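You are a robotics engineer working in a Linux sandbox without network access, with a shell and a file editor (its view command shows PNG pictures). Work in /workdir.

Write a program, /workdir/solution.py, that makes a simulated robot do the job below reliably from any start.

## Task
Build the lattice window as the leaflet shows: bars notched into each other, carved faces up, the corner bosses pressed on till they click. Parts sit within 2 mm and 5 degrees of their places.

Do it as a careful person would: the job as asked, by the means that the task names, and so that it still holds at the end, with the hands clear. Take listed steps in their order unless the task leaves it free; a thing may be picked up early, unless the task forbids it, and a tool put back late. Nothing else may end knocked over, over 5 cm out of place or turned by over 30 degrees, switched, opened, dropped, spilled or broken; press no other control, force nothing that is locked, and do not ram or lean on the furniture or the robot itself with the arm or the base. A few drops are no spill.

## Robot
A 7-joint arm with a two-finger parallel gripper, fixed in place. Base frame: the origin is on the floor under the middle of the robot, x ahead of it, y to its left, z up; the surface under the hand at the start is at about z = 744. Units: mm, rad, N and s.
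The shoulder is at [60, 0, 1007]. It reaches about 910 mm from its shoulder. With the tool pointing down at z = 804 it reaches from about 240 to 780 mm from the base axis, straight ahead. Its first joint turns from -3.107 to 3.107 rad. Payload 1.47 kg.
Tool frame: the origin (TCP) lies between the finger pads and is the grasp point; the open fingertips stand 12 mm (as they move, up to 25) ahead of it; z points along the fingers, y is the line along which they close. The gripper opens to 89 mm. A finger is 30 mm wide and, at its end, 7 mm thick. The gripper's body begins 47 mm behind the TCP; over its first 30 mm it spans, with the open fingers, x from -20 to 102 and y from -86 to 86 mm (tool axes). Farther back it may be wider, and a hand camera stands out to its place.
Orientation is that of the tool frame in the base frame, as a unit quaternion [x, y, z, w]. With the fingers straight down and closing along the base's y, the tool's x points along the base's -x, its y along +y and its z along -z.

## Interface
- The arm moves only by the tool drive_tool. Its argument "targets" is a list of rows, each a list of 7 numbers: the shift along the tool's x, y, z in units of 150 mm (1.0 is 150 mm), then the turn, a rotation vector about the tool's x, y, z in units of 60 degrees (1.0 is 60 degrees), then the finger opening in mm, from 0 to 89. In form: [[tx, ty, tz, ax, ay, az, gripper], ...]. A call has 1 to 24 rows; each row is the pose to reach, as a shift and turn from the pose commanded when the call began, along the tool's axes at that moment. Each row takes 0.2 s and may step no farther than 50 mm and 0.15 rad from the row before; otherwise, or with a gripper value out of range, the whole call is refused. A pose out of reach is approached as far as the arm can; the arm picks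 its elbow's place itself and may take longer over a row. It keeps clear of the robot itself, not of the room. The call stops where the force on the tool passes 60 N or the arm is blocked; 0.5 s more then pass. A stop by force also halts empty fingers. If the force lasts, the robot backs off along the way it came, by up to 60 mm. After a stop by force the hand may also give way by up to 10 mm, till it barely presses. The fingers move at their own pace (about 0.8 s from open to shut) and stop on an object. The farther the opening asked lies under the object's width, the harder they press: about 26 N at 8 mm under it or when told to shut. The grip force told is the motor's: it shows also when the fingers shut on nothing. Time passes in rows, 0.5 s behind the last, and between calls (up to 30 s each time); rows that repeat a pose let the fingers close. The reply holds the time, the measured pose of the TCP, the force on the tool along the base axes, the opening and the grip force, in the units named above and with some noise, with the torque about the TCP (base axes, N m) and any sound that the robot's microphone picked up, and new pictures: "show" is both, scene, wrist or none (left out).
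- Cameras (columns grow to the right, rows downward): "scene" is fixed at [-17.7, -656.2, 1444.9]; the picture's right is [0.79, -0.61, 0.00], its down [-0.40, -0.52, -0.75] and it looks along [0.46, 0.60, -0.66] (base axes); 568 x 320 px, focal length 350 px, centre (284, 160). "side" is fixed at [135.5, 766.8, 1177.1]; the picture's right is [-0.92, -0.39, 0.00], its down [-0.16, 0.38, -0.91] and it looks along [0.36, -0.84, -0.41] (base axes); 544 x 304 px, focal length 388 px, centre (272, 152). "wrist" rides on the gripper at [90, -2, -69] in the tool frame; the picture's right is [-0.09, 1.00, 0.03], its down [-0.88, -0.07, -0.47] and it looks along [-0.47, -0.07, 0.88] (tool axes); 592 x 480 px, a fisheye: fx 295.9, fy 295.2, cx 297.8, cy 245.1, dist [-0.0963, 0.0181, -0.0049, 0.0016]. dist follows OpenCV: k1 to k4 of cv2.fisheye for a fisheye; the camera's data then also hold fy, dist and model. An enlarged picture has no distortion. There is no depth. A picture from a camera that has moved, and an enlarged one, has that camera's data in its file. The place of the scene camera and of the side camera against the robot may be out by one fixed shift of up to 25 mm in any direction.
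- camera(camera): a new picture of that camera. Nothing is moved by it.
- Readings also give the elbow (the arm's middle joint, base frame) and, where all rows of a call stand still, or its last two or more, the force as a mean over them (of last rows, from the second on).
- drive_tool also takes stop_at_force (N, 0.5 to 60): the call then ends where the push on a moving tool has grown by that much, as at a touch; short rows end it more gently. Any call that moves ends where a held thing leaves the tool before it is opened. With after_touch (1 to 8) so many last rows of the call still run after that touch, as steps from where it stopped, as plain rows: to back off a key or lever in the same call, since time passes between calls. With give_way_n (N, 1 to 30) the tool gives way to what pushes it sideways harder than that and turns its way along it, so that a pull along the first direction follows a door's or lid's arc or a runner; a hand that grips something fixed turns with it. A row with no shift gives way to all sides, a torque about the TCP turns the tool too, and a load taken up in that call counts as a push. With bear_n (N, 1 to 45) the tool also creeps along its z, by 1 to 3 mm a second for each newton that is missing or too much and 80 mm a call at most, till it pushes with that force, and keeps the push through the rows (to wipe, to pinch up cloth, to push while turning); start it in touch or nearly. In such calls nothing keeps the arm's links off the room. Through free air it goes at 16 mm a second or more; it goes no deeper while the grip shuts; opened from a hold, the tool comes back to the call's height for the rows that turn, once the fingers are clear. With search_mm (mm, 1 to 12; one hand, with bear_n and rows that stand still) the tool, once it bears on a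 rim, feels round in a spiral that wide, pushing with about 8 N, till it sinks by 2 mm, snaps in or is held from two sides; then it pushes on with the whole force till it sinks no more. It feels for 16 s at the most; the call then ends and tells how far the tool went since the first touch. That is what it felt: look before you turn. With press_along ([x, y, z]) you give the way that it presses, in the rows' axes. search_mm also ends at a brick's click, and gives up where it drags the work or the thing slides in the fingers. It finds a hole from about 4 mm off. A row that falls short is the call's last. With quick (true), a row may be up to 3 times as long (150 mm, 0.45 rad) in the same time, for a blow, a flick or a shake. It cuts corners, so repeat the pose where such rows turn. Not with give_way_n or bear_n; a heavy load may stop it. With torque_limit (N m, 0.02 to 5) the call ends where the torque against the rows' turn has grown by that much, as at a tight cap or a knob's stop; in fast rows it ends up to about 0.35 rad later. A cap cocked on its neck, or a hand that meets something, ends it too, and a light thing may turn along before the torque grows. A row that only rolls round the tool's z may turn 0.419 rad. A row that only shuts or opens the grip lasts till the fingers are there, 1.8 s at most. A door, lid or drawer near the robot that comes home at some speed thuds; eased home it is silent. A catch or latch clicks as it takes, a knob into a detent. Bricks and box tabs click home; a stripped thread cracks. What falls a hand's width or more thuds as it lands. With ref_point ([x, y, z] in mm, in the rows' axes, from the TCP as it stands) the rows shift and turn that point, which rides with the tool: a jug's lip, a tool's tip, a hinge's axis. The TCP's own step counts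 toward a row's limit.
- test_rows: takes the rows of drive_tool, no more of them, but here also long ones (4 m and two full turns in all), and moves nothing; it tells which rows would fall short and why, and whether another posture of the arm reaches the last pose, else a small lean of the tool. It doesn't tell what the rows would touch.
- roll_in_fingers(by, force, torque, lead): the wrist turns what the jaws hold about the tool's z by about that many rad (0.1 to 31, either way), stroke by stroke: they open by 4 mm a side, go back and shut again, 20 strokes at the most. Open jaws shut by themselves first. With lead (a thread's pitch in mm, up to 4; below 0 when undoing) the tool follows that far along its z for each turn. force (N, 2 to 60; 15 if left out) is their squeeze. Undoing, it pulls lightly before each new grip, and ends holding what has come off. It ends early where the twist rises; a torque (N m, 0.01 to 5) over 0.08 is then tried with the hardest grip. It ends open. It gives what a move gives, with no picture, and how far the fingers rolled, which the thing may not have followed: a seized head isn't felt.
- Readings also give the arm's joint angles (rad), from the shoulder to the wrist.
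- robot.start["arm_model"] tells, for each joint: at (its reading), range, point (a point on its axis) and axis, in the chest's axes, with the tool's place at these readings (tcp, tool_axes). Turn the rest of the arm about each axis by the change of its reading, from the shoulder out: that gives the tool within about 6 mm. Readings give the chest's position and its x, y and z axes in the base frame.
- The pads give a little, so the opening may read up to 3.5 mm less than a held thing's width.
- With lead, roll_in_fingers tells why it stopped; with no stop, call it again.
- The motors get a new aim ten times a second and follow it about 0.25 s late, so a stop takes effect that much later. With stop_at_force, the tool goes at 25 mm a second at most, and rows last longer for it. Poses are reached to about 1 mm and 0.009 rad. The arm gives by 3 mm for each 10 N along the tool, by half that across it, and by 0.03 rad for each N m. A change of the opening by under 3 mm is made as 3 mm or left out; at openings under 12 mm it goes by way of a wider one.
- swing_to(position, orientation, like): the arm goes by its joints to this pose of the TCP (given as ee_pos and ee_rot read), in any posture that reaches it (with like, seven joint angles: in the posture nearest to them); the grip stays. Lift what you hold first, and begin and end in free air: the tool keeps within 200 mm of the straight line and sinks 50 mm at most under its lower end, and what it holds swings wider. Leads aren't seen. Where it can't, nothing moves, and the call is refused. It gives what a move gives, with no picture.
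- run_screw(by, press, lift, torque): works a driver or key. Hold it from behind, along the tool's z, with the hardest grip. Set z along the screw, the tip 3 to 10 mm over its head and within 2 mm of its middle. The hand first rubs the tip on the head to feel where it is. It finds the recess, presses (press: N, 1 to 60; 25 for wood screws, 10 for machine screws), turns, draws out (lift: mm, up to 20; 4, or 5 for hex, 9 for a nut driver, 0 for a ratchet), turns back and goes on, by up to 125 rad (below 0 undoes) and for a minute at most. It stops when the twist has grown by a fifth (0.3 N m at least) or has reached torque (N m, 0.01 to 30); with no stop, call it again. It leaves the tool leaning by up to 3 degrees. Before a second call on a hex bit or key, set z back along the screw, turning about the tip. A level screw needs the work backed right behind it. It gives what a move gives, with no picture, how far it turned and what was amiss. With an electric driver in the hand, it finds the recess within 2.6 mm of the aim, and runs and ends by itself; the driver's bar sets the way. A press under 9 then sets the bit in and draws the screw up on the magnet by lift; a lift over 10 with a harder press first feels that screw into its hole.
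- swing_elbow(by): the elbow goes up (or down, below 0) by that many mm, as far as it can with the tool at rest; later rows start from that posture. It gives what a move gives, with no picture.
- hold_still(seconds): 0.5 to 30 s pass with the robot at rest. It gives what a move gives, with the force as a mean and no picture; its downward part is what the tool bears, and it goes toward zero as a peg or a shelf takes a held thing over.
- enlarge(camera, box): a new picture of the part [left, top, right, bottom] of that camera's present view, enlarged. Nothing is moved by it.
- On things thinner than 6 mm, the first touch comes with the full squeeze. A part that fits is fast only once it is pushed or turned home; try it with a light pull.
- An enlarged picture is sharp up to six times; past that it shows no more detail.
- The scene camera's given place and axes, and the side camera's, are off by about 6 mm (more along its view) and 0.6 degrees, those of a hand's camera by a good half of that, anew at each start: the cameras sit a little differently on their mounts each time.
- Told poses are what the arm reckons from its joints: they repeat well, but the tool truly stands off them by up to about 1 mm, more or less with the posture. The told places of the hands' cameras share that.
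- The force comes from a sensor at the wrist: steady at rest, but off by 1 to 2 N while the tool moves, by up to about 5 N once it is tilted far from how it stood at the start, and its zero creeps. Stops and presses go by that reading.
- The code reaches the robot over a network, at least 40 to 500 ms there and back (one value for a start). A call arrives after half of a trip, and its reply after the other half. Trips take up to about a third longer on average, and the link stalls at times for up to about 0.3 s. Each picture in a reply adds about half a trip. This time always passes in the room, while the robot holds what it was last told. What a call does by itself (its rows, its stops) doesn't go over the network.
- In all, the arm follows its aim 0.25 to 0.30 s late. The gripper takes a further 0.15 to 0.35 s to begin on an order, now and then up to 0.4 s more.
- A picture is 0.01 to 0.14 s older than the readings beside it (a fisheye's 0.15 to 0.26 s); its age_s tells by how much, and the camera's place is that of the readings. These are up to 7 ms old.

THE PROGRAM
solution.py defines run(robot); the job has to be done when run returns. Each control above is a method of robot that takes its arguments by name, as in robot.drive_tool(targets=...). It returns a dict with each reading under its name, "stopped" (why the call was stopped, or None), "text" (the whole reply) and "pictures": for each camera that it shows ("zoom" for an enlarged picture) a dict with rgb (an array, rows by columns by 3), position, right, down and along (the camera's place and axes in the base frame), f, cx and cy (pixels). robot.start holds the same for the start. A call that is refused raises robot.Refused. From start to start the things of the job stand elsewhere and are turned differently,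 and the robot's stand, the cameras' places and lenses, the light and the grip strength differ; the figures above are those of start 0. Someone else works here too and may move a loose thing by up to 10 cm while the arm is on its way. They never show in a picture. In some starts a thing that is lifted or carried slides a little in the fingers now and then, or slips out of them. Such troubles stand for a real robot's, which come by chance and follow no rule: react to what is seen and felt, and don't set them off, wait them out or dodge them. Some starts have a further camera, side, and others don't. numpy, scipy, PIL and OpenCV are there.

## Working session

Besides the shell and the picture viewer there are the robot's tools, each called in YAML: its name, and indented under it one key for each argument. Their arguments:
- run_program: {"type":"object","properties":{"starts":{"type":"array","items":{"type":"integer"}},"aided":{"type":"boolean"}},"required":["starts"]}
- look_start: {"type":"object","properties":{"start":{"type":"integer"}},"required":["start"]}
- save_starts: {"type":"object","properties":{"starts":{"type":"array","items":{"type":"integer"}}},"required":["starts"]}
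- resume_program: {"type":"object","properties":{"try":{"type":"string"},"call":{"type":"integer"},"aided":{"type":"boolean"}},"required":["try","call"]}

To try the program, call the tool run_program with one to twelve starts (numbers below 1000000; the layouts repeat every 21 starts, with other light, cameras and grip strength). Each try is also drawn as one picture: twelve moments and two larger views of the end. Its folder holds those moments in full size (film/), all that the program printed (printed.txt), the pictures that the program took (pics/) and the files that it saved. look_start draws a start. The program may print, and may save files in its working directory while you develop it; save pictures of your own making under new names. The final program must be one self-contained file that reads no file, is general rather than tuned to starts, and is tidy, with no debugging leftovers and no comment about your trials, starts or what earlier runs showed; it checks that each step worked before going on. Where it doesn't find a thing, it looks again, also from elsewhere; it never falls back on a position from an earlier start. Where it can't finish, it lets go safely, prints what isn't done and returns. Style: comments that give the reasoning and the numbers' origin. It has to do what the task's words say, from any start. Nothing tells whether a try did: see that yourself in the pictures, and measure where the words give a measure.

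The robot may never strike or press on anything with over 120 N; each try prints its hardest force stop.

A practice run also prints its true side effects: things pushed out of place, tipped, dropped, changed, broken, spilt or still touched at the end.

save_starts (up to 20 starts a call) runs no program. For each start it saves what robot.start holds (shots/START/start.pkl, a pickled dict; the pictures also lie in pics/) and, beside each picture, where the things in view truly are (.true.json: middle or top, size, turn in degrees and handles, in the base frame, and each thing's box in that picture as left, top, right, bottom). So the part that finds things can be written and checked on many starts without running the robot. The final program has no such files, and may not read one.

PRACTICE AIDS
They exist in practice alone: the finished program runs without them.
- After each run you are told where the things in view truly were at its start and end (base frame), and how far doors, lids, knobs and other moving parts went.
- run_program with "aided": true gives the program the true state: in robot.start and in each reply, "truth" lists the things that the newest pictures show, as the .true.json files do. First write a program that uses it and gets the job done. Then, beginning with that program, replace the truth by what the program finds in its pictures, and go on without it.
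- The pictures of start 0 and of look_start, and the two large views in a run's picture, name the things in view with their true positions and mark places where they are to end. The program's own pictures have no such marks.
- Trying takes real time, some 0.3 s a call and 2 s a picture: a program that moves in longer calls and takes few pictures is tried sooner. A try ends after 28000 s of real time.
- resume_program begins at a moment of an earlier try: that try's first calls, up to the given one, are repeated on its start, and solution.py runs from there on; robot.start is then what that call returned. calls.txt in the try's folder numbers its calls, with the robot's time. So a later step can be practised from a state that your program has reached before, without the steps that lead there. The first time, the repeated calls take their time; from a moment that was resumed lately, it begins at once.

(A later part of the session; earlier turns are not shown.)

```bash
cd /workdir && cat src/35_search.py src/40_arm.py src/50_bench.py
```

```text
# ----------------------------------------------------------------------------
# Finding shapes: edge directions are compared, since the wood of the bench
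# may have the very colour of a part
# ----------------------------------------------------------------------------

def direction_field(slope_u, slope_v, floor):
    """Per pixel: the edge's direction without its sign (2 values) and with it (2 values)."""
    uu, vv, uv = (slope_u ** 2).sum(2), (slope_v ** 2).sum(2), (slope_u * slope_v).sum(2)
    energy = uu + vv + floor ** 2
    root = np.sqrt(3 * energy)
    return np.dstack([(uu - vv) / energy, 2 * uv / energy,
                      slope_u.sum(2) / root, slope_v.sum(2) / root])


def telling(edges):
    """How much each edge point counts in a search: lengthwise edges tell little."""
    return edges[:, 15] * np.where(lengthwise(edges), 0.4, 1)


def direction_weights(across, sign, length):
    """What direction_field should hold at edge points, scaled so that a full match sums to 1."""
    u, v = across.T
    plain = sign == 0
    return np.column_stack([plain * (u * u - v * v), plain * 2 * u * v, sign * u, sign * v]) \
        * (length / length.sum())[:, None]


def steps_grid(*spans):
    """All nudges whose six numbers run over (reach, step); None holds one at zero."""
    axes = [[0.0] if span is None else np.arange(-span[0], span[0] + span[1] / 2, span[1])
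            for span in spans]
    return np.array(list(itertools.product(*axes)))


def best_nudges(shape, pose, view, steps, slack, others=(), count=4):
    """The few distinct nudged poses that match best; `slack` (mm) is the grid's fineness."""
    edges = visible_edges(shape, pose, view, others)
    if len(edges) < 6:
        return [pose]
    edges = edges[::len(edges) // 400 + 1]
    _, _, _, across, sign = drawn(edges, shape.scale, pose, view)
    weights = direction_weights(across, sign, telling(edges))
    field = direction_field(view.slope_u, view.slope_v, 1.5 * view.grain + 0.02 * view.light)
    field = cv2.GaussianBlur(field * view.free()[..., None], (0, 0),
                             0.4 * slack * view.f / np.linalg.norm(pose[:3, 3] - view.eye))
    scores = []
    for some in np.array_split(steps, len(steps) // 500 + 1):
        turns = Rotation.from_rotvec(some[:, 3:]).as_matrix()
        points = edges[:, :3] * shape.scale @ turns.transpose(0, 2, 1) + some[:, None, :3]
        scores.append((sample(field, view.project(carry(pose, points))) * weights).sum((1, 2)))
    scores, best = np.concatenate(scores), []
    levers = np.r_[1, 1, 1, [shape.size.max() / 2] * 3]
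    for _ in range(count):
        step = steps[scores.argmax()]
        best.append(nudged(pose, step))
        scores[np.abs((steps - step) * levers).max(1) < 1.6 * slack] = -1
    return best


def plan_points(low, high, cell, z):
    x, y = np.meshgrid(np.arange(low[0], high[0], cell), np.arange(low[1], high[1], cell))
    return np.dstack([x, y, np.full_like(x, z)])


def plan_field(view, points, cell):
    """The direction field of a level plane of points, `cell` mm apart."""
    pixels = view.project(points)
    shrink = cell * view.f / (view.eye[2] - points[0, 0, 2])
    plan = sample(cv2.GaussianBlur(view.rgb.astype(np.float32), (0, 0), 0.45 * shrink), pixels)
    shown = cv2.erode(sample(view.free(), pixels), np.ones((5, 5))) > 0.99
    slopes = [cv2.Scharr(plan, -1, k, 1 - k, scale=1 / 32) for k in (1, 0)]
    return direction_field(*slopes, 2 * view.grain + 0.03 * plan.mean(2)) * shown[..., None]


def rub_out(field, points, cell, view, things):
    """Takes the edges of known things out of a plan field, but not edges that cross them."""
    def cells(spots):
        spots = view.eye + (spots - view.eye) * (points[0, 0, 2] - view.eye[2]) \
            / (spots[:, 2:] - view.eye[2])
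        return (spots - points[0, 0])[:, :2] / cell

    for shape, pose in things:
        edges = visible_edges(shape, pose, view, things)
        spots = carry(pose, edges[:, :3] * shape.scale)
        u, v = unit(cells(spots + edges[:, 3:6] @ pose[:3, :3].T) - cells(spots)).T
        for step in itertools.product((-1, 0, 1), repeat=2):
            x, y = np.clip(np.rint(cells(spots) + step), 0, np.array(field.shape[1::-1]) - 1).T
            at = y.astype(int), x.astype(int)
            alike = field[at][:, 0] * (v * v - u * u) - field[at][:, 1] * 2 * u * v
            field[at] *= (alike < 0.85 * np.linalg.norm(field[at][:, :2], axis=1))[:, None]


def plan_outline(shape, rest, cell):
    """The uppermost edges from straight above: places, normals, signs of slope, lengths."""
    edges = shape.edges[shape.edges[:, 17] > 3 * cell]
    points = carry(rest, edges[:, :3] * shape.scale)
    along, bright = edges[:, 3:6] @ rest[:3, :3].T, edges[:, 12:15] @ rest[:3, :3].T
    facing = np.column_stack([edges[:, k:k + 3] @ rest[2, :3] for k in (6, 9)])
    flat = edges[:, 16] != ROUNDED
    keep = (facing.max(1) > 0.01) & (np.abs(along[:, 2]) < 0.5) & (flat | (facing.min(1) <= 0.01))
    if (keep & flat).any():
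        keep &= flat & (points[:, 2] > points[flat, 2].max() - 7 * shape.scale)
    across = unit(along[keep, 1::-1] * (1, -1))
    sign = np.sign((bright[keep, :2] * across).sum(1).round(6))
    return points[keep, :2], across, sign, telling(edges[keep])


def plan_matches(field, points, cell, shape, rest, period, count):
    """The best matches of a resting shape in a plan field, as (score, x, y, yaw)."""
    places, across, sign, length = plan_outline(shape, rest, cell)
    radius = np.linalg.norm(places, axis=1).max()
    half = int(radius / cell) + 4
    padded = cv2.copyMakeBorder(cv2.GaussianBlur(field, (0, 0), 0.5), half, half, half, half,
                                cv2.BORDER_CONSTANT)
    scores = np.full(field.shape[:2], -1, np.float32)
    yaws = np.zeros_like(scores)
    for yaw in np.linspace(0, period, int(period * radius / (2 * cell)) + 1, endpoint=False):
        spin = turn(z=yaw)[:2, :2].T
        cells = np.rint(places @ spin / cell).astype(int) + half
        template = np.zeros((2 * half + 1, 2 * half + 1, 4), np.float32)
        np.add.at(template, (cells[:, 1], cells[:, 0]),
                  direction_weights(across @ spin, sign, length))
        score = cv2.matchTemplate(padded, template, cv2.TM_CCORR)
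        yaws[score > scores] = yaw
        scores = np.maximum(scores, score)
    matches, size = [], np.ptp(places, axis=0)
    for _ in range(count):
        at = np.unravel_index(scores.argmax(), scores.shape)
        matches.append((float(scores[at]), *points[at][:2], float(yaws[at])))
        local = np.abs((points[..., :2] - points[at][:2]) @ turn(z=yaws[at])[:2, :2])
        scores[(local < 0.55 * size).all(2)] = -1
    return matches


# ----------------------------------------------------------------------------
# The arm
# ----------------------------------------------------------------------------

FULL_OPEN = 89.0
FINGERS_DOWN = turn(x=np.pi)  # with the tool's x, the camera's side, along the base's x
ROW_UNITS = np.r_[[150.0] * 3, [np.pi / 3] * 3]
MAX_ROWS = 24
ROW_TURN = 0.13  # rad; a row may turn by 0.15
MAX_TWIST = 2.5  # rad; the last joint ends at 3.05, and the elbow's place takes up the rest


class Setback(Exception):
    """A step didn't work out; the text says what was seen or felt."""


def hand_pose(x, y, z, yaw, lean=(0.0, 0.0)):
    """Fingers down and the camera toward `yaw`, then leant by a level rotation vector."""
    return shift(x, y, z) @ turn(*lean) @ turn(z=yaw) @ FINGERS_DOWN


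def lean_of(up):
    """The level rotation vector that takes the vertical into this direction."""
    return unit(np.array([-up[1], up[0]])) * np.arccos(np.clip(up[2], -1, 1))


def at_height(pose, z):
    return shift(z=z - pose[2, 3]) @ pose


def leg_rows(corners, pace):
    """How many rows each leg between polar corners (see Arm.polar) takes."""
    out, swing, up, twist, *lean = np.moveaxis(np.diff(corners, axis=-2), -1, 0)
    radius = np.maximum(corners[..., 1:, 0], corners[..., :-1, 0])
    angle = np.maximum(abs(swing + twist), abs(twist)) + np.hypot(*lean)
    return np.maximum(np.linalg.norm([out, swing * radius, up], axis=0) / pace, angle / ROW_TURN)


class Arm:
    def __init__(self, robot):
        self.robot = robot
        self.clicks = 0
        self.read(robot.start)
        self.aim = self.pose.copy()  # the commanded pose, from which rows count
        self.grip = FULL_OPEN
        self.at_rest = True
        model = robot.start["arm_model"]
        joints = np.array(model["point"], float)
        self.shoulder = joints[0] + robot.start["chest position"]
        self.span = np.linalg.norm(joints[3] - joints[0]) + np.linalg.norm(joints[5] - joints[3])
        hand = np.array(model["tcp"]) - joints[5]
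        self.hand_length = abs(hand @ model["axis"][6])
        self.hand_offset = np.sqrt(hand @ hand - self.hand_length ** 2)
        self.lens = robot.camera(camera="wrist")["pictures"]["wrist"]
        self.told_mount = inverse(self.pose) @ told_pose(self.lens)
        self.mount = self.told_mount  # until it has been calibrated

    def read(self, reply):
        self.pose = shift(*reply["ee_pos"])
        self.pose[:3, :3] = Rotation.from_quat(reply["ee_rot"]).as_matrix()
        self.force = np.array(reply["wrist_force"], float)
        self.opening = reply["opening"]
        self.joints = np.array(reply["joint angles"], float)
        self.clicks += any(word in str(reply.get("heard")) for word in ("snap", "click"))
        if reply.get("heard"): print("   heard", reply["heard"], self.force)  # DBG
        self.reply = reply
        return reply["stopped"]

    def bearing(self, point):
        return np.arctan2(point[1] - self.shoulder[1], point[0] - self.shoulder[0])

    def polar(self, pose):
        """Radius and bearing from the shoulder, height, the wrist's twist, and the lean."""
        bearing, lean = self.bearing(pose[:3, 3]), lean_of(-pose[:3, 2])
        twist = wrap(yaw_of(turn(*-lean) @ pose) - bearing)
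        return np.r_[np.linalg.norm((pose[:3, 3] - self.shoulder)[:2]), bearing, pose[2, 3],
                     twist, lean]

    def from_polar(self, rows):
        """The poses for rows of those six numbers."""
        radius, bearing, z, twist, *lean = np.array(rows, float).T
        poses = np.tile(np.eye(4), (len(z), 1, 1))
        poses[:, :3, :3] = (Rotation.from_rotvec(np.column_stack([*lean, 0 * z])).as_matrix()
                            @ Rotation.from_rotvec(np.outer(bearing + twist, (0, 0, 1))).as_matrix())
        poses[:, :3, 3] = np.column_stack([radius * np.cos(bearing), radius * np.sin(bearing), z])
        return shift(*self.shoulder[:2]) @ poses @ FINGERS_DOWN

    def polar_aim(self):
        """The present aim in those terms, its twist counted as the last joint counts it."""
        now = self.polar(self.aim)
        now[3] = wrap(now[3] + self.joints[6]) - self.joints[6]
        return now

    def spare_reach(self, poses):
        """How much farther (mm) the wrist could stretch than these poses need."""
        fingers = poses[..., :3, 2]
        wrist = poses[..., :3, 3] - self.hand_length * fingers - self.shoulder
        outward = unit(wrist - (wrist * fingers).sum(-1, keepdims=True) * fingers)
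        return self.span - np.linalg.norm(wrist - self.hand_offset * outward, axis=-1)

    def suits(self, pose):
        """Whether the pose is in reach, clear of the robot and off the wrist's end stop."""
        radius, _, _, twist = self.polar(pose)[:4]
        return self.spare_reach(pose) > 5 and radius > 200 and abs(twist) < MAX_TWIST

    def rows(self, poses):
        return [[*map(float, offset(self.aim, pose) / ROW_UNITS), float(self.grip)]
                for pose in poses]

    def can_reach(self, goal):
        """Asks the robot itself, for the way from here."""
        way = self.arc([self.polar_aim(), self.polar(goal)], 40)[::-1]
        rows = self.rows(way[::len(way) // 12 + 1][::-1])
        return "fall short" not in self.robot.test_rows(targets=rows)["text"]

    def drive(self, poses, **options):
        """One row for each pose. Returns whether a touch that was asked for ended the move."""
        self.at_rest = False
        for first in range(0, len(poses), MAX_ROWS):
            some = poses[first:first + MAX_ROWS]
            stopped = self.read(self.robot.drive_tool(targets=self.rows(some), **options))
            if stopped and "as was asked" in stopped:  # the aim then stays on the rows' line
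                way = unit((some[-1] - self.aim)[:3, 3])
                self.aim = shift(*way * (way @ (self.pose - some[-1])[:3, 3])) @ some[-1]
                return True
            if stopped:
                self.aim = self.pose.copy()
                raise Setback(stopped)
            # In free air the arm stands at its aim, so the readings keep the reckoning true.
            trust = 0.25 if np.linalg.norm(self.force) < 2 else 0
            self.aim = nudged(some[-1], trust * offset(some[-1], self.pose))
        return False

    def line(self, start, goal, pace):
        """Poses along a straight way, `pace` mm apart at most."""
        way = offset(start, goal)
        count = int(max(np.linalg.norm(way[:3]) / pace, np.linalg.norm(way[3:]) / ROW_TURN)) + 1
        return [nudged(start, way * (k + 1) / count) for k in range(count)]

    def arc(self, corners, pace):
        """Poses round the shoulder, through these polar corners.

        In polar terms the wrist always turns the way that avoids its end stop.
        """
        marks = np.r_[0, np.cumsum(leg_rows(np.array(corners), pace) + 1e-6)]
        at = np.linspace(0, marks[-1], int(marks[-1]) + 2)[1:]
        return list(self.from_polar(np.column_stack([np.interp(at, marks, part)
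                                                     for part in np.transpose(corners)])))

    def move(self, goal, pace=20.0):
        self.drive(self.line(self.aim, goal, pace))

    def feel(self, goal, force, pace=1.5):
        """Moves toward the goal until the push has grown by `force` N. Returns whether it did."""
        return self.drive(self.line(self.aim, goal, pace), stop_at_force=force)

    def rub(self, middle, radius):
        """Circles level round a pose, so that what bears on a rim finds its way in."""
        self.drive([shift(radius * np.cos(angle), radius * np.sin(angle)) @ middle
                    for angle in np.linspace(0, 3 * np.pi, 16)] + [middle])

    def fly(self, goal, height):
        """Goes up to `height` at least, across, and down to the goal."""
        corners = np.repeat([self.polar_aim(), self.polar(goal)], 2, axis=0)
        corners[1:3, 2] = np.maximum(corners[1:3, 2], height)
        self.drive(self.arc(corners, 35))

    def raise_elbow(self):
        """Keeps the elbow, which sags to the side over many moves, well over the bench."""
        if abs(self.joints[2]) > 0.6:
            before = self.joints, self.pose, self.reply["elbow"]  # DBG
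            with contextlib.suppress(self.robot.Refused):
                self.read(self.robot.swing_elbow(by=200))
                self.at_rest = False
            print("   elbow", before[0][:3], self.joints[:3], before[2], self.reply["elbow"], offset(before[1], self.pose)[:3], self.reply["stopped"])  # DBG

    def straighten(self):
        """Brings an elbow that has wandered to the side back over the arm."""
        if abs(self.joints[2]) > 0.9:
            _, bearing, _, twist = self.polar(self.pose)[:4]
            like = self.joints * (0, 1, 0, 1, 0, 1, 0) + (bearing, 0, 0, 0, 0, 0, -twist)
            print("straighten", self.joints)  # DBG
            try:
                self.read(self.robot.swing_to(position=self.reply["ee_pos"], like=like.tolist(),
                                              orientation=self.reply["ee_rot"]))
            except self.robot.Refused:
                return
            print("  ->", self.joints)  # DBG
            self.aim, self.at_rest = self.pose.copy(), False

    def home_in(self, goal, points, tolerance):
        """Moves until the readings put these points of the tool at the goal, level-wise.

        The joints are commanded in steps worth some 0.7 mm at the tool, but read
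        finely. So the aim is varied until their steps happen to add up right.
        """
        target = goal
        for attempt in range(8):
            self.drive(self.line(self.aim, target, 6) + [target])
            miss = carry(self.pose, points) - carry(goal, points)
            worst = max(np.abs(miss[:, :2]).max(), np.abs(miss[:, 2]).max() / 3)
            if worst < tolerance * (1 + attempt / 8):
                break
            target = nudged(goal, 0.5 * offset(goal, self.aim) + 0.6 * offset(self.pose, goal))
        print("   home", attempt, round(worst, 2))  # DBG

        self.grip = float(np.clip(opening, 0, FULL_OPEN))
        self.drive([self.aim] * 3)

    def rest(self):
        """Lets the arm settle, so that a picture, which is older, agrees with the readings."""
        if not self.at_rest:
            self.read(self.robot.hold_still(seconds=0.5))
            self.at_rest = True

    def fisheye_pixels(self, flat):
        """Where directions (x / z, y / z in the camera's axes) fall in the plain picture."""
        lens = self.lens
        angle = np.arctan(np.linalg.norm(flat, axis=-1, keepdims=True))
        bent = angle * np.polyval([*lens["dist"][::-1], 1], angle ** 2)
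        return (lens["cx"], lens["cy"]) + unit(flat) * bent * (lens["f"], lens["fy"])

    def view(self, points):
        """An enlarged picture that takes in these points, as far as the lens allows."""
        self.rest()
        local = carry(inverse(self.pose @ self.mount), points)
        flat = np.clip(local[:, :2] / np.maximum(local[:, 2:], 1), -1.05, 1.05)
        # No more than six times, and than 5 px a mm, which is as fine as the shapes are known.
        half = max(np.ptp(flat, axis=0).max() / 2, 0.17, 60 / max(local[:, 2].mean(), 60))
        middle = (flat.min(0) + flat.max(0)) / 2
        # A box is filled up to a square, so a flat one through the middle is enough.
        (left, v0), (right, v1) = self.fisheye_pixels(middle + [(-half, 0), (half, 0)])
        rows, columns = self.lens["rgb"].shape[:2]
        row = np.clip((v0 + v1) / 2, 13, rows - 13)
        box = [int(v) for v in (max(left, 0), row - 12, min(right + 1, columns), row + 12)]
        picture = self.robot.enlarge(camera="wrist", box=box)["pictures"]["zoom"]
        return View(picture, told_pose(picture) @ inverse(self.told_mount), self.mount,
                    self.opening)


# ----------------------------------------------------------------------------
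# What lies on the bench
# ----------------------------------------------------------------------------

KIT = {DARK: 4, PALE: 4, CREST: 1, SIDE: 2, CROSS: 2, BOSS: 4}
PERIOD = {DARK: np.pi, PALE: np.pi, SIDE: np.pi, CROSS: np.pi, CREST: 2 * np.pi, BOSS: 0.0}
ROUGH_BENCH_Z = 744.0  # the task's figure, used only to aim the first pictures
LEVEL = (5, 5, 0.02, 0.001, 0.001, 0.05)  # freedom of a thing that lies flat on the bench
ANYHOW = (5, 5, 5, 0.2, 0.2, 0.2)


class Piece:
    def __init__(self, kind, shape, pose, score=0.0):
        self.kind, self.shape, self.pose, self.score = kind, shape, pose, score
        self.setbacks = 0

    @property
    def middle(self):
        return carry(self.pose, (0, 0, self.shape.size[2] / 2))

    @property
    def corners(self):
        return carry(self.pose, self.shape.corners)

    @property
    def skin(self):
        return carry(self.pose, self.shape.skin)

    def levelled(self):
        """Its rotation, tipped onto the nearest face (or, for the round boss, its rim)."""
        up = self.pose[2, :3]
        face = up * (np.abs(up) == np.abs(up).max())
        if self.kind == BOSS and abs(up[2]) < 0.71:
            face = up * (1, 1, 0)
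        return turn(*-lean_of(self.pose[:3, :3] @ unit(face))) @ turn(*rotvec(self.pose))

    def gap(self, points):
        return self.shape.gap(self.pose, points)

    def overlaps(self, other):
        """Whether the two take up the same room, judged by points well inside this one."""
        core = (self.shape.skin - (0, 0, self.shape.size[2] / 2)) * (0.9, 0.3, 0.3)
        return np.mean(other.gap(self.middle + core @ self.pose[:3, :3].T) < 0.5) > 0.2


def around(points, margin):
    """The points, each spread out level by the margin."""
    spread = margin * np.array([(1, 0, 0), (-1, 0, 0), (0, 1, 0), (0, -1, 0)])
    return (np.reshape(points, (-1, 1, 3)) + spread).reshape(-1, 3)


def best_of(fits):
    return max(fits, key=lambda pose_and_score: pose_and_score[1])


def best_fit(shape, pose, views, steps, slack, freedom, others=()):
    """Searches the nudges in the first view, then fits the best few in all views."""
    return best_of(fit(shape, start, views, freedom, 1.5 * slack, others)
                   for start in best_nudges(shape, pose, views[0], steps, slack, others, 3))


def slide_fit(shape, result, views, freedom, others):
    """Notches and carving repeat, so a long piece is tried at whole pitches from a fit."""
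    pitches = (32, 16.8) if shape.size[1] < shape.size[2] else (36.5,)  # a bar's, a moulding's
    for _ in range(5):
        slid = best_of(fit(shape, result[0] @ shift(side * pitch * shape.scale), views, freedom,
                           1.5, others) for pitch in pitches for side in (-1, 1))
        if slid[1] <= result[1]:
            break
        result = slid
    return result


def level_fit(shape, pose, views, reach, others=(), freedom=LEVEL):
    """Fits a shape whose height and tilt are known, within `reach` mm of the pose."""
    slack = reach / 5
    radius = np.ptp(carry(pose, shape.corners), axis=0)[:2].max() / 2
    spin = None if shape.solids[0].kind == ROUNDED else (0.6 * reach / radius, slack / radius)
    steps = steps_grid((reach, slack), (reach, slack), None, None, None, spin)
    steps = (steps.reshape(-1, 2, 3) @ pose[:3, :3]).reshape(-1, 6)
    freedom = (np.reshape(freedom, (2, 3)) @ np.abs(pose[:3, :3])).ravel()
    if shape.is_long and abs(pose[2, 0]) < 0.05:
        steps = steps_grid((40, 1.2), (reach, 1), None, None, None, (0.03, 0.01))
        steps = (steps.reshape(-1, 2, 3) @ (turn(z=-yaw_of(pose)) @ pose)[:3, :3]).reshape(-1, 6)
        result = best_fit(shape, pose, views, steps, 1.1, freedom, others)
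        return slide_fit(shape, result, views, freedom, others) if result[1] > 0.3 else result
    return best_fit(shape, pose, views, steps, slack, freedom, others)


def free_fit(shape, pose, views, eye, others):
    """Fits a shape that may lie anyhow, and has so far been seen only from `eye`.

    That leaves its distance open, and for a long one how it slopes toward the eye.
    """
    sight = unit(carry(inverse(pose), eye))
    moves = np.zeros((6, 6))
    moves[0, 0], moves[2, :3], moves[5, 3:] = 1, sight, sight
    moves[1, :3] = moves[4, 3:] = unit(np.cross(sight, (1, 0, 0)))
    if len(views) > 1:
        spans = None, None, (14, 1), None, (0.1, 0.0125) if shape.is_long else None, None
    elif shape.is_long:
        spans = (40, 1.6), (3, 1.5), (10, 5), None, (0.3, 0.1), (0.015, 0.015)
    else:
        spans = (4, 1), (4, 1), (10, 10), None, None, None
    pose, _ = best_fit(shape, pose, views, steps_grid(*spans) @ moves, 1.5, ANYHOW, others)
    return fit(shape, pose, views, ANYHOW, 1.5, others)


def held_fit(shape, held, view):
    """Fits a shape between the pads, where it can only slide in their plane and swing."""
    def searched(slides, freedom):
        steps = [offset(held, shift(*slide[:3]) @ turn_about((0, 0, 18), slide[3:]) @ held)
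                 for slide in slides]
        return best_fit(shape, view.tool @ held, [view], np.array(steps), 1.2, freedom)

    def own(*freedom):
        return (np.reshape(freedom, (2, 3)) @ (np.abs(held[:3, :3]) > 0.3)).ravel()

    if not shape.is_long:
        # One camera can't tell a small piece's distance or swing: any slide shows along x.
        return searched(steps_grid((12, 0.6), None, None, None, None, None),
                        own(1.5, 0.1, 0.005, 0.001, 0.001, 0.003))
    result = fit(shape, view.tool @ held, [view], own(2, 0.05, 2, 0.001, 0.05, 0.001), 1.5)
    if result[1] < 0.8:
        slid = searched(steps_grid((12, 1.2), None, (8, 1), None, (0.3, 0.015), None),
                        own(2, 0.3, 2, 0.02, 0.05, 0.02))
        if slid[1] > result[1] + 0.1:
            return slid
    return result


def match_frame(shape, view, bench_z):
    """How well, and where, the frame best matches a wide picture."""
    cell = 3.0
    points = plan_points(view.eye[:2] - 330, view.eye[:2] + 330, cell, bench_z + FRAME_TOP)
    field = plan_field(view, points, cell)
    score, x, y, yaw = plan_matches(field, points, cell, shape, np.eye(4), 2 * np.pi, 1)[0]
    return score, shift(x, y, bench_z) @ turn(z=yaw)


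def rough_frame_fit(shape, pose, view):
    """Before the calibration, scale and distance are confounded: the guess may be 40 mm out."""
    freedom = (9, 9, 20, 0.01, 0.01, 0.03)
    steps = steps_grid((20, 4), (20, 4), (48, 4), None, None, None)
    pose, _ = best_fit(shape, pose, [view], steps, 4, freedom)
    steps = steps_grid((3, 1), (3, 1), (9, 3), None, None, (0.016, 0.008))
    return best_fit(shape, pose, [view], steps, 1, freedom)


def calibrate(shape, pose, views, mount):
    """Solves for the frame's pose and scale and for the camera's true mount together.

    Each view comes with a mount of its own that lays the frame on its picture.
    These are drawn toward the common one, to within the 0.2 mm and 0.5 mrad
    by which the arm's reckoning varies between neighbouring postures.
    """
    count, told = len(views), mount
    prior = np.r_[20, 20, 20, 0.001, 0.001, 0.1, 0.1, [6] * 3, [0.015] * 3,
                  ([0.2] * 3 + [0.0005] * 3) * count]
    for reach in (5, 5, 4, 3, 2.5, 2.5):
        blocks = []
        for k, view in enumerate(views):
            rates, miss, weight = edge_equations(visible_edges(shape, pose, view), shape.scale,
                                                 pose, view, reach)
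            own = np.kron(np.eye(count)[k], rates[:, 7:])
            blocks.append((np.hstack([rates, own]), miss, 0.1 * weight))
        drift = np.concatenate([(0, 0, 0), lean_of(pose[:3, 2]) @ pose[:2, :2], (0, 0),
                                offset(told, mount), *(offset(mount, view.mount) for view in views)])
        step = robust_step(*map(np.concatenate, zip(*blocks)), reach / 3, prior, drift)
        pose, mount = nudged(pose, step), nudged(mount, step[7:])
        shape.scale += step[6]
        for view, own in zip(views, step[13:].reshape(-1, 6)):
            view.mount = nudged(view.mount, step[7:13] + own)
    return pose, mount
```

```bash
cd /workdir && cat src/60_scene.py
```

```text
# ----------------------------------------------------------------------------
# Looking over the bench, and getting about on it
# ----------------------------------------------------------------------------

SURVEY_HEIGHT = 350  # of the TCP over the bench: above the leaflet and the ornaments
SURVEY = ([(440, bearing) for bearing in (-1.0, -0.5, 0.0, 0.5, 1.0)]
          + [(650, bearing) for bearing in (0.85, 0.43, 0.0, -0.43, -0.85)])  # radius, bearing
# The share of a shape's edges that a picture must bear out. Bare bench gives up to 0.25.
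SURE, STILL_THERE = 0.55, 0.45  # for a new find, and for a thing where it is expected
LOOKALIKES = {DARK: (DARK, PALE), PALE: (DARK, PALE), SIDE: (SIDE, CROSS), CROSS: (SIDE, CROSS),
              CREST: (CREST,), BOSS: (BOSS,)}


class Scene:
    """What is known of the frame, the pieces and the room round them."""

    def __init__(self, arm):
        self.arm = arm
        self.shapes = kit_shapes()
        self.bench_z = ROUGH_BENCH_Z
        self.frame = self.surroundings = None
        self.loose, self.built = [], []
        self.load = None  # the piece in the fingers, with its pose in the tool frame

    def others(self, piece=None):
        return [other for other in (self.frame, *self.built, *self.loose) if other is not piece]

    def blockers(self, piece):
        """What is near enough to the piece to hide some of it."""
        near = [(other.shape, other.pose) for other in self.others(piece)
                if other.gap(piece.skin).min() < 40]
        return near + ([(self.load.shape, self.arm.pose @ self.load.pose)] if self.load else [])

    def missing(self):
        kinds = [piece.kind for piece in self.built + self.loose]
        return [kind for kind, count in KIT.items() if kinds.count(kind) < count]

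    # -- getting about

    def fits(self, tool, opening, things):
        """Whether the hand is clear of the bench and of these things."""
        hand = Piece("hand", hand_shape(round(opening), True), tool)
        skin = np.vstack([hand.corners, hand.skin])
        for thing in things:
            near = skin[np.linalg.norm(skin - thing.middle, axis=1) < thing.shape.size.max() + 30]
            if len(near) and min(thing.gap(near).min(), hand.gap(thing.skin).min()) < 0:
                return False
        return skin[:, 2].min() > self.bench_z

    def risk(self, rows):
        """What speaks against passing through each of these polar poses, in rows of detour."""
        arm, load, tools = self.arm, self.load, self.arm.from_polar(rows)
        risk = 10 * self.surroundings.crowding(tools, max(arm.opening, arm.grip), load)
        risk += np.maximum(5 - arm.spare_reach(tools), 0) + np.maximum(240 - rows[:, 0], 0) / 10
        risk += 50 * np.maximum(np.abs(rows[:, 3]) - MAX_TWIST, 0)
        if load:
            # Nothing is carried where it couldn't be fetched back: off the bench, or,
            # for a boss, over the lattice, whose meshes are as wide as it is.
            middles = carry_each(tools, [load.middle])[:, 0]
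            risk += np.clip(50 - self.surroundings.from_edge(middles), 0, 60) / 6
            if load.kind == BOSS:
                over = np.abs(carry(inverse(self.frame.pose), middles)[:, :2]).max(1)
                risk += np.clip(130 - over / self.frame.shape.scale, 0, 60) / 8
        return risk

    def route(self, goal, pace):
        """A short and safe way to the goal, found by bending the direct one ever more finely."""
        best = direct = np.linspace(self.arm.polar_aim(), self.arm.polar(goal), 5)
        spread = np.outer((0, 1, 1, 1, 0), (90, 0.2, 0 if self.load else 50, 0.7, 0.05, 0.05))
        random, shares = np.random.default_rng(0), np.linspace(0.05, 0.95, 10)[:, None]
        for size in np.geomspace(1, 0.1, 16):
            bends = sum(random.normal(size=(120, count, 6)) * (random.random((120, count, 6)) < 0.3)
                        for count in (1, 5))
            tries = np.concatenate([[best], best + size * spread * bends])
            rows = tries[:, :-1, None] + shares * np.diff(tries, axis=1)[:, :, None]
            risk = self.risk(rows.reshape(-1, 6)).reshape(rows.shape[:3]).mean(2)
            if risk[0].max() < 0.05 and best is direct:
                break
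            swerve = (np.abs(tries - direct) / (spread + 1e-6)).sum((1, 2))
            best = tries[np.argmin((leg_rows(tries, pace) * (1 + risk)).sum(1) + swerve / 4)]
        return self.arm.arc(best, pace)

    def go(self, goal, wary=False):
        """Goes round what is tall and over what is flat; a load goes low and slowly."""
        arm, ground = self.arm, Ground(self.others(), self.bench_z)
        pace, margin = (25, 50 if wary else 10) if self.load else (40, 25)
        way = [arm.aim] + self.route(goal, pace)
        c = self.surroundings.crowding(np.array(way), max(arm.opening, arm.grip), self.load)  # DBG
        if c.max() > 0.3: print("   crowd", np.array([c[0], c.max(), c[-1]]), len(way))  # DBG
        body = np.vstack([hand_shape(round(arm.opening), True).skin,
                          *([self.load.skin] if self.load else [])])
        z = ndimage.maximum_filter1d(
            [tool[2, 3] + max(margin - ground.headroom(carry(tool, body)), 0) for tool in way], 3)
        z = np.minimum(np.maximum.accumulate(z), np.maximum.accumulate(z[::-1])[::-1])  # no dips
        rows = np.arange(len(z))
        z = (z - 15 * np.abs(rows - rows[:, None])).max(1)  # 15 mm a row at the steepest
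        way = [at_height(tool, height) for tool, height in zip(way, z)]
        arm.drive(arm.line(arm.aim, way[0], pace) + way[1:] + arm.line(way[-1], goal, pace))
        arm.raise_elbow()

    def vantage(self, point, like, distance):
        """A tool pose, turned like the given one, from which the camera sees the point."""
        arm, ground = self.arm, Ground(self.others(), self.bench_z)
        # 0.25 rad off the tool's z is midway between the fingertips and the picture's top.
        spot = arm.mount[:3, 3] + distance * np.array([-np.sin(0.25), 0, np.cos(0.25)])
        tool = shift(*point - carry(like, spot)) @ like
        headroom = ground.headroom(carry(tool, hand_shape(FULL_OPEN, True).skin))
        tool = shift(z=max(30 - headroom, 0)) @ tool
        # What is far off, or next to something tall, is looked at aslant.
        leans = steps_grid((1, 0.05), (1, 0.05))
        tools = np.array([turn_about(point, lean) @ tool for lean in leans])
        cost = (np.linalg.norm(leans, axis=1) + np.maximum(15 - arm.spare_reach(tools), 0)
                + 3 * self.surroundings.crowding(tools, arm.grip)
                + np.maximum(min(tool[2, 3], self.bench_z + 120) - tools[:, 2, 3], 0) / 20)
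        return tools[cost.argmin()]

    def look_down_on(self, point, twist, distance):
        like = hand_pose(0, 0, 0, self.arm.bearing(point) + twist)
        self.go(self.vantage(point, like, distance))

    # -- the frame

    def overview(self, radius, bearing):
        """A wide picture from high up, the hand leant so that the camera looks down."""
        arm, height = self.arm, self.bench_z + SURVEY_HEIGHT
        lean = np.interp(radius, (400, 650), (0.1, 0.4))
        arm.fly(arm.from_polar([(radius, bearing, height, 0,
                                 lean * np.sin(bearing), -lean * np.cos(bearing))])[0], height)
        arm.straighten()
        return arm.view(carry(arm.pose @ arm.mount, [(-66, -85, 100), (66, 47, 100)]))

    def find_frame(self):
        """Finds the frame and calibrates the wrist camera on it."""
        shape = self.shapes[FRAME]
        for radius, bearing in sorted(SURVEY, key=lambda spot: (spot[0], abs(spot[1]))):
            view, matches = self.overview(radius, bearing), []
            for scale in np.arange(0.86, 1.15, 0.033):  # steps of 3 mm at the frame's rim
                shape.scale = scale
                matches.append((*match_frame(shape, view, self.bench_z), scale))
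            _, pose, shape.scale = max(matches, key=lambda match: match[0])
            pose, score = rough_frame_fit(shape, pose, view)
            print("frame", pose[:3, 3], score)  # DBG
            if score > STILL_THERE and self.calibrate_on(pose):
                return
        raise Setback("the frame is nowhere to be seen")

    def calibrate_on(self, pose):
        """Views from all round tell the camera's offset, near and far ones the kit's scale."""
        arm, shape, views = self.arm, self.shapes[FRAME], []
        middle = carry(pose, (0, 0, FRAME_TOP))
        for twist, pitch, distance in ((0, 0.4, 420), (1.3, 0.4, 270), (2.5, 0, 350),
                                       (1.5, -0.3, 330), (0, -0.1, 280), (-1.3, 0.4, 400),
                                       (-2.5, 0, 270), (-1.5, -0.3, 330)):
            tool = hand_pose(0, 0, 0, arm.bearing(middle) + twist) @ turn(y=pitch)
            arm.fly(shift(*middle - carry(tool @ arm.mount, (0, 0, distance))) @ tool,
                    self.bench_z + 100)
            view = arm.view(around(middle, 170))
            seen, score = rough_frame_fit(shape, pose, view)
            print("  cal", offset(pose, seen)[:3], round(score, 2))  # DBG
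            if score > STILL_THERE:
                view.align(seen, pose)
                views.append(view)
        if len(views) < 6:
            return False
        pose, arm.mount = calibrate(shape, pose, views, arm.mount)
        for other in self.shapes.values():
            other.scale = shape.scale
        self.frame, self.bench_z = Piece(FRAME, shape, pose), pose[2, 3]
        print("calibrated", pose[:3, 3], round(yaw_of(pose), 3), round(shape.scale, 4), offset(arm.told_mount, arm.mount) * MM, np.std([offset(arm.mount, v.mount)[:3] for v in views], 0))  # DBG
        return True

    def touch_bench(self):
        """Sets the camera's heights by a touch of the bench inside the frame."""
        arm, opening = self.arm, 20
        x, y = self.frame.pose[:2, 3]
        down = hand_pose(x, y, self.bench_z + tip_reach(opening), arm.bearing((x, y)) - np.pi / 2)
        arm.grip = opening
        arm.fly(shift(z=50) @ down, self.bench_z + 100)
        arm.feel(shift(z=8) @ down, 5, pace=5)
        touched = arm.feel(shift(z=-5) @ down, 3, pace=1)
        arm.rest()
        error = arm.pose[2, 3] - down[2, 3]
        print("touch", round(error, 2), arm.force)  # DBG
        arm.move(shift(z=80) @ down)
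        if not touched or error > 6:
            raise Setback("the bench isn't at the height that the pictures gave")
        arm.mount = shift(z=-error) @ arm.mount
        self.frame.pose = shift(z=error) @ self.frame.pose
        self.bench_z += error

    def move_frame(self, pose):
        for piece in self.built:
            piece.pose = pose @ inverse(self.frame.pose) @ piece.pose
        self.frame.pose = pose

    def fit_frame(self, guess, view):
        frame = self.frame
        blockers = [(piece.shape, guess @ inverse(frame.pose) @ piece.pose) for piece in self.built]
        blockers += [(self.load.shape, self.arm.pose @ self.load.pose)] if self.load else []
        level = shift(*guess[:2, 3], self.bench_z) @ turn(z=yaw_of(guess))
        freedom = (3, 3, 0.2, 0.0003, 0.0003, 0.02)
        pose, score = fit(frame.shape, level, [view], freedom, 1.5, blockers)
        if score < 0.7:
            pose, score = best_of([(pose, score),
                                   level_fit(frame.shape, level, [view], 6, blockers, freedom)])
        print("   frame", (offset(frame.pose, pose) * MM)[[0, 1, 2, 5]], round(score, 2))  # DBG
        record("frame", score, [view], [Piece(FRAME, frame.shape, pose)], blockers, level)  # DBG
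        return pose, score

    def track_frame(self, view):
        """Follows the frame, which lies loose and shifts a little."""
        pose, score = self.fit_frame(self.frame.pose, view)
        if score < STILL_THERE:
            raise Setback("the frame is no longer where it lay")
        self.move_frame(pose)

    def refind_frame(self):
        for twist in (0, 1.2, -1.2):
            self.look_down_on(self.frame.middle, twist, 420)
            view = self.arm.view(around(self.frame.middle, 260))
            guesses = self.frame.pose, match_frame(self.frame.shape, view, self.bench_z)[1]
            pose, score = best_of(self.fit_frame(guess, view) for guess in guesses)
            if score > STILL_THERE:
                self.move_frame(pose)
                return
        raise Setback("the frame is nowhere to be seen")

    # -- the loose pieces

    def survey(self):
        """Looks over the whole bench for the pieces and for what stands in the way."""
        self.arm.grip = FULL_OPEN
        spots = carry(self.frame.pose, plan_points((-500, -100), (500, 230), 15, 0).reshape(-1, 3))
        views, masks = [], []
        for radius, bearing in SURVEY:
            views.append(self.overview(radius, bearing))
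            masks.append(bench_mask(views[-1], self.bench_z, spots[:, :2]))
            self.spot_upright(views[-1], masks[-1])
        self.surroundings = Surroundings(views, masks, self.others(),
                                         find_leaflet(self.frame, views), self.bench_z)

    def adopt(self, piece):
        if piece.score > SURE and not any(piece.overlaps(other) or other.overlaps(piece)
                                          for other in self.others()):
            self.loose.append(piece)

    def spot_upright(self, view, mask):
        """Picks out likely pieces in a wide picture and checks each in an enlarged one."""
        cell, middle = 1.7, view.rays(np.array(view.rgb.shape[:2]) / 2)
        middle = view.eye + middle * (self.bench_z - view.eye[2]) / middle[2]
        points = plan_points(middle - 290, middle + 290, cell, self.bench_z + 13)
        field, likely = plan_field(view, points, cell), []
        rub_out(field, points, cell, view, [(thing.shape, thing.pose) for thing in self.others()])
        for kind in self.missing():
            shape = self.shapes[kind]
            for match, x, y, yaw in plan_matches(field, points, cell, shape, np.eye(4),
                                                 PERIOD[kind], 2 * KIT[kind] + 3):
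                likely.append(Piece(kind, shape, shift(x, y, self.bench_z) @ turn(z=yaw), match))
        for guess in sorted(likely, key=lambda piece: -piece.score * piece.shape.size[0] ** 0.3):
            if (guess.score < 0.36 or any(guess.overlaps(other) for other in self.others())
                    or sample(view.free(), view.project(guess.skin)[None]).mean() < 0.95
                    or sample(mask, view.project(around(guess.skin, 30))[None]).mean() < 0.1
                    or unit(view.eye - guess.middle)[2] < 0.8):
                continue
            close = self.arm.view(around(guess.corners, 15 + guess.shape.size[0] / 8))
            reach, blockers = 11 if guess.shape.is_long else 4, self.blockers(guess)
            fits = [Piece(kind, self.shapes[kind],
                          *level_fit(self.shapes[kind], guess.pose, [close], reach, blockers))
                    for kind in LOOKALIKES[guess.kind]]
            # A pale bar bears out much of a dark one's plainer outline, but not the other way.
            piece = max(fits, key=lambda piece: piece.score - 0.1 * (piece.kind == DARK))
            print("  spot", guess.kind, guess.pose[:2, 3], round(guess.score, 2), "->", piece.kind, piece.middle, np.array([p.score for p in fits]))  # DBG
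            self.adopt(piece)

    def confirm(self, piece):
        """Measures a loose piece afresh, or forgets it if it is no longer there."""
        view = self.arm.view(around(piece.corners, 12 + piece.shape.size[0] / 10))
        pose, score = level_fit(piece.shape, piece.pose, [view], 4, self.blockers(piece))
        print("  confirm", piece.kind, piece.middle, (offset(piece.pose, pose) * MM)[[0, 1, 2, 5]], round(score, 2))  # DBG
        record("confirm", score, [view], [Piece(piece.kind, piece.shape, pose)], self.blockers(piece), piece.pose)  # DBG
        if score > STILL_THERE:
            piece.pose, piece.score = pose, score
        else:
            self.loose.remove(piece)
        return score > STILL_THERE

    def search(self, place, twist):
        """Looks round a place for the missing pieces, which may lie on any face or on others."""
        arm, place = self.arm, np.r_[place[:2], self.bench_z]
        arm.grip = FULL_OPEN
        self.look_down_on(place, twist, 390)
        arm.straighten()
        view = arm.view(around(place, 200))
        for piece in list(self.loose):
            if (np.linalg.norm(piece.middle - place) < 200
                    and sample(view.free(), view.project(piece.skin)[None]).mean() > 0.9):
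                self.confirm(piece)
        record("search", 0, [view], self.others(), [], shift(*place))  # DBG
        guesses = self.rough_guesses(view, place)
        if not guesses:
            return
        # A second look from another side tells heights, and which face is up.
        self.look_down_on(guesses[0][0].middle, twist - np.copysign(2.0, twist), 230)
        fits = []
        for guess, first in guesses:
            second = arm.view(around(guess.corners, 15))
            pose, _ = free_fit(guess.shape, guess.pose, [second, first], first.eye,
                               self.blockers(guess))
            piece = self.settle(Piece(guess.kind, guess.shape, pose), [second, first])
            print("  second", piece.kind, piece.middle, "up", pose[2, :3], "low", round(piece.corners[:, 2].min() - self.bench_z, 1), round(guess.score, 2), round(piece.score, 2))  # DBG
            record("second", piece.score, [second, first], [piece], self.blockers(piece), guess.pose)  # DBG
            if piece.corners[:, 2].min() > self.bench_z - 2.5:
                fits.append(piece)
        # The plain underside is borne out by a carved face too, so upright wins a near tie.
        for piece in sorted(fits, key=lambda piece: -piece.score - 0.03 * piece.pose[2, 2]):
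            if piece.kind in self.missing():
                self.adopt(piece)

    def settle(self, piece, views):
        """Scores a freely fitted piece, and lays it flat on the bench if that fits as well."""
        shape, blockers = piece.shape, self.blockers(piece)

        def score(pose):
            return np.mean([agreement(shape, pose, [view], blockers) for view in views])

        piece.score = score(piece.pose)
        flat = shift(*piece.middle[:2], self.bench_z) @ shape.resting(piece.levelled())
        if np.abs(carry(flat, shape.corners) - piece.corners).max() < 6:
            flat, _ = level_fit(shape, flat, views, 2, blockers)
            if score(flat) > piece.score - 0.1:
                piece.pose, piece.score = flat, max(score(flat), piece.score)
        return piece

    def rough_guesses(self, view, place):
        """The best few poses for the missing pieces, each with an enlarged picture."""
        cell, likely = 1.5, []
        known = [(thing.shape, thing.pose) for thing in self.others()]
        for top in (13, 27, 41):  # on the bench, on another piece, on the frame
            points = plan_points(place - 220, place + 220, cell, self.bench_z + top)
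            field = plan_field(view, points, cell)
            rub_out(field, points, cell, view, known)
            for kind, roll in itertools.product(self.missing(), (0, np.pi / 2, np.pi)):
                shape = self.shapes[kind]
                rest = shape.resting(turn(x=roll))
                z = self.bench_z + max(top - carry(rest, shape.corners)[:, 2].max(), 0)
                period = 2 * np.pi if roll == np.pi / 2 else PERIOD[kind]
                likely += [Piece(kind, shape, shift(x, y, z) @ turn(z=yaw) @ rest, match) for
                           match, x, y, yaw in plan_matches(field, points, cell, shape, rest,
                                                            period, 3)]
        guesses, closes = [], []
        for kind in self.missing():
            for guess in sorted((piece for piece in likely if piece.kind == kind),
                                key=lambda piece: -piece.score)[:14]:
                close = next((close for other, close in closes if other == kind
                              and close.holds(close.project(guess.corners), 10).all()), None)
                if close is None:
                    close = self.arm.view(around(guess.corners, 15 + guess.shape.size[0] / 8))
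                    closes.append((kind, close))
                piece = Piece(kind, guess.shape, *free_fit(guess.shape, guess.pose, [close],
                                                           close.eye, self.blockers(guess)))
                print("  rough", kind, guess.middle, guess.pose[2, :3], round(guess.score, 2), "->", piece.middle, piece.pose[2, :3], round(piece.score, 2))  # DBG
                if piece.score > 0.35 and not any(map(piece.overlaps, self.others())):
                    guesses.append((piece, close))
        return sorted(guesses, key=lambda guess: -guess[0].score)[:8]
```

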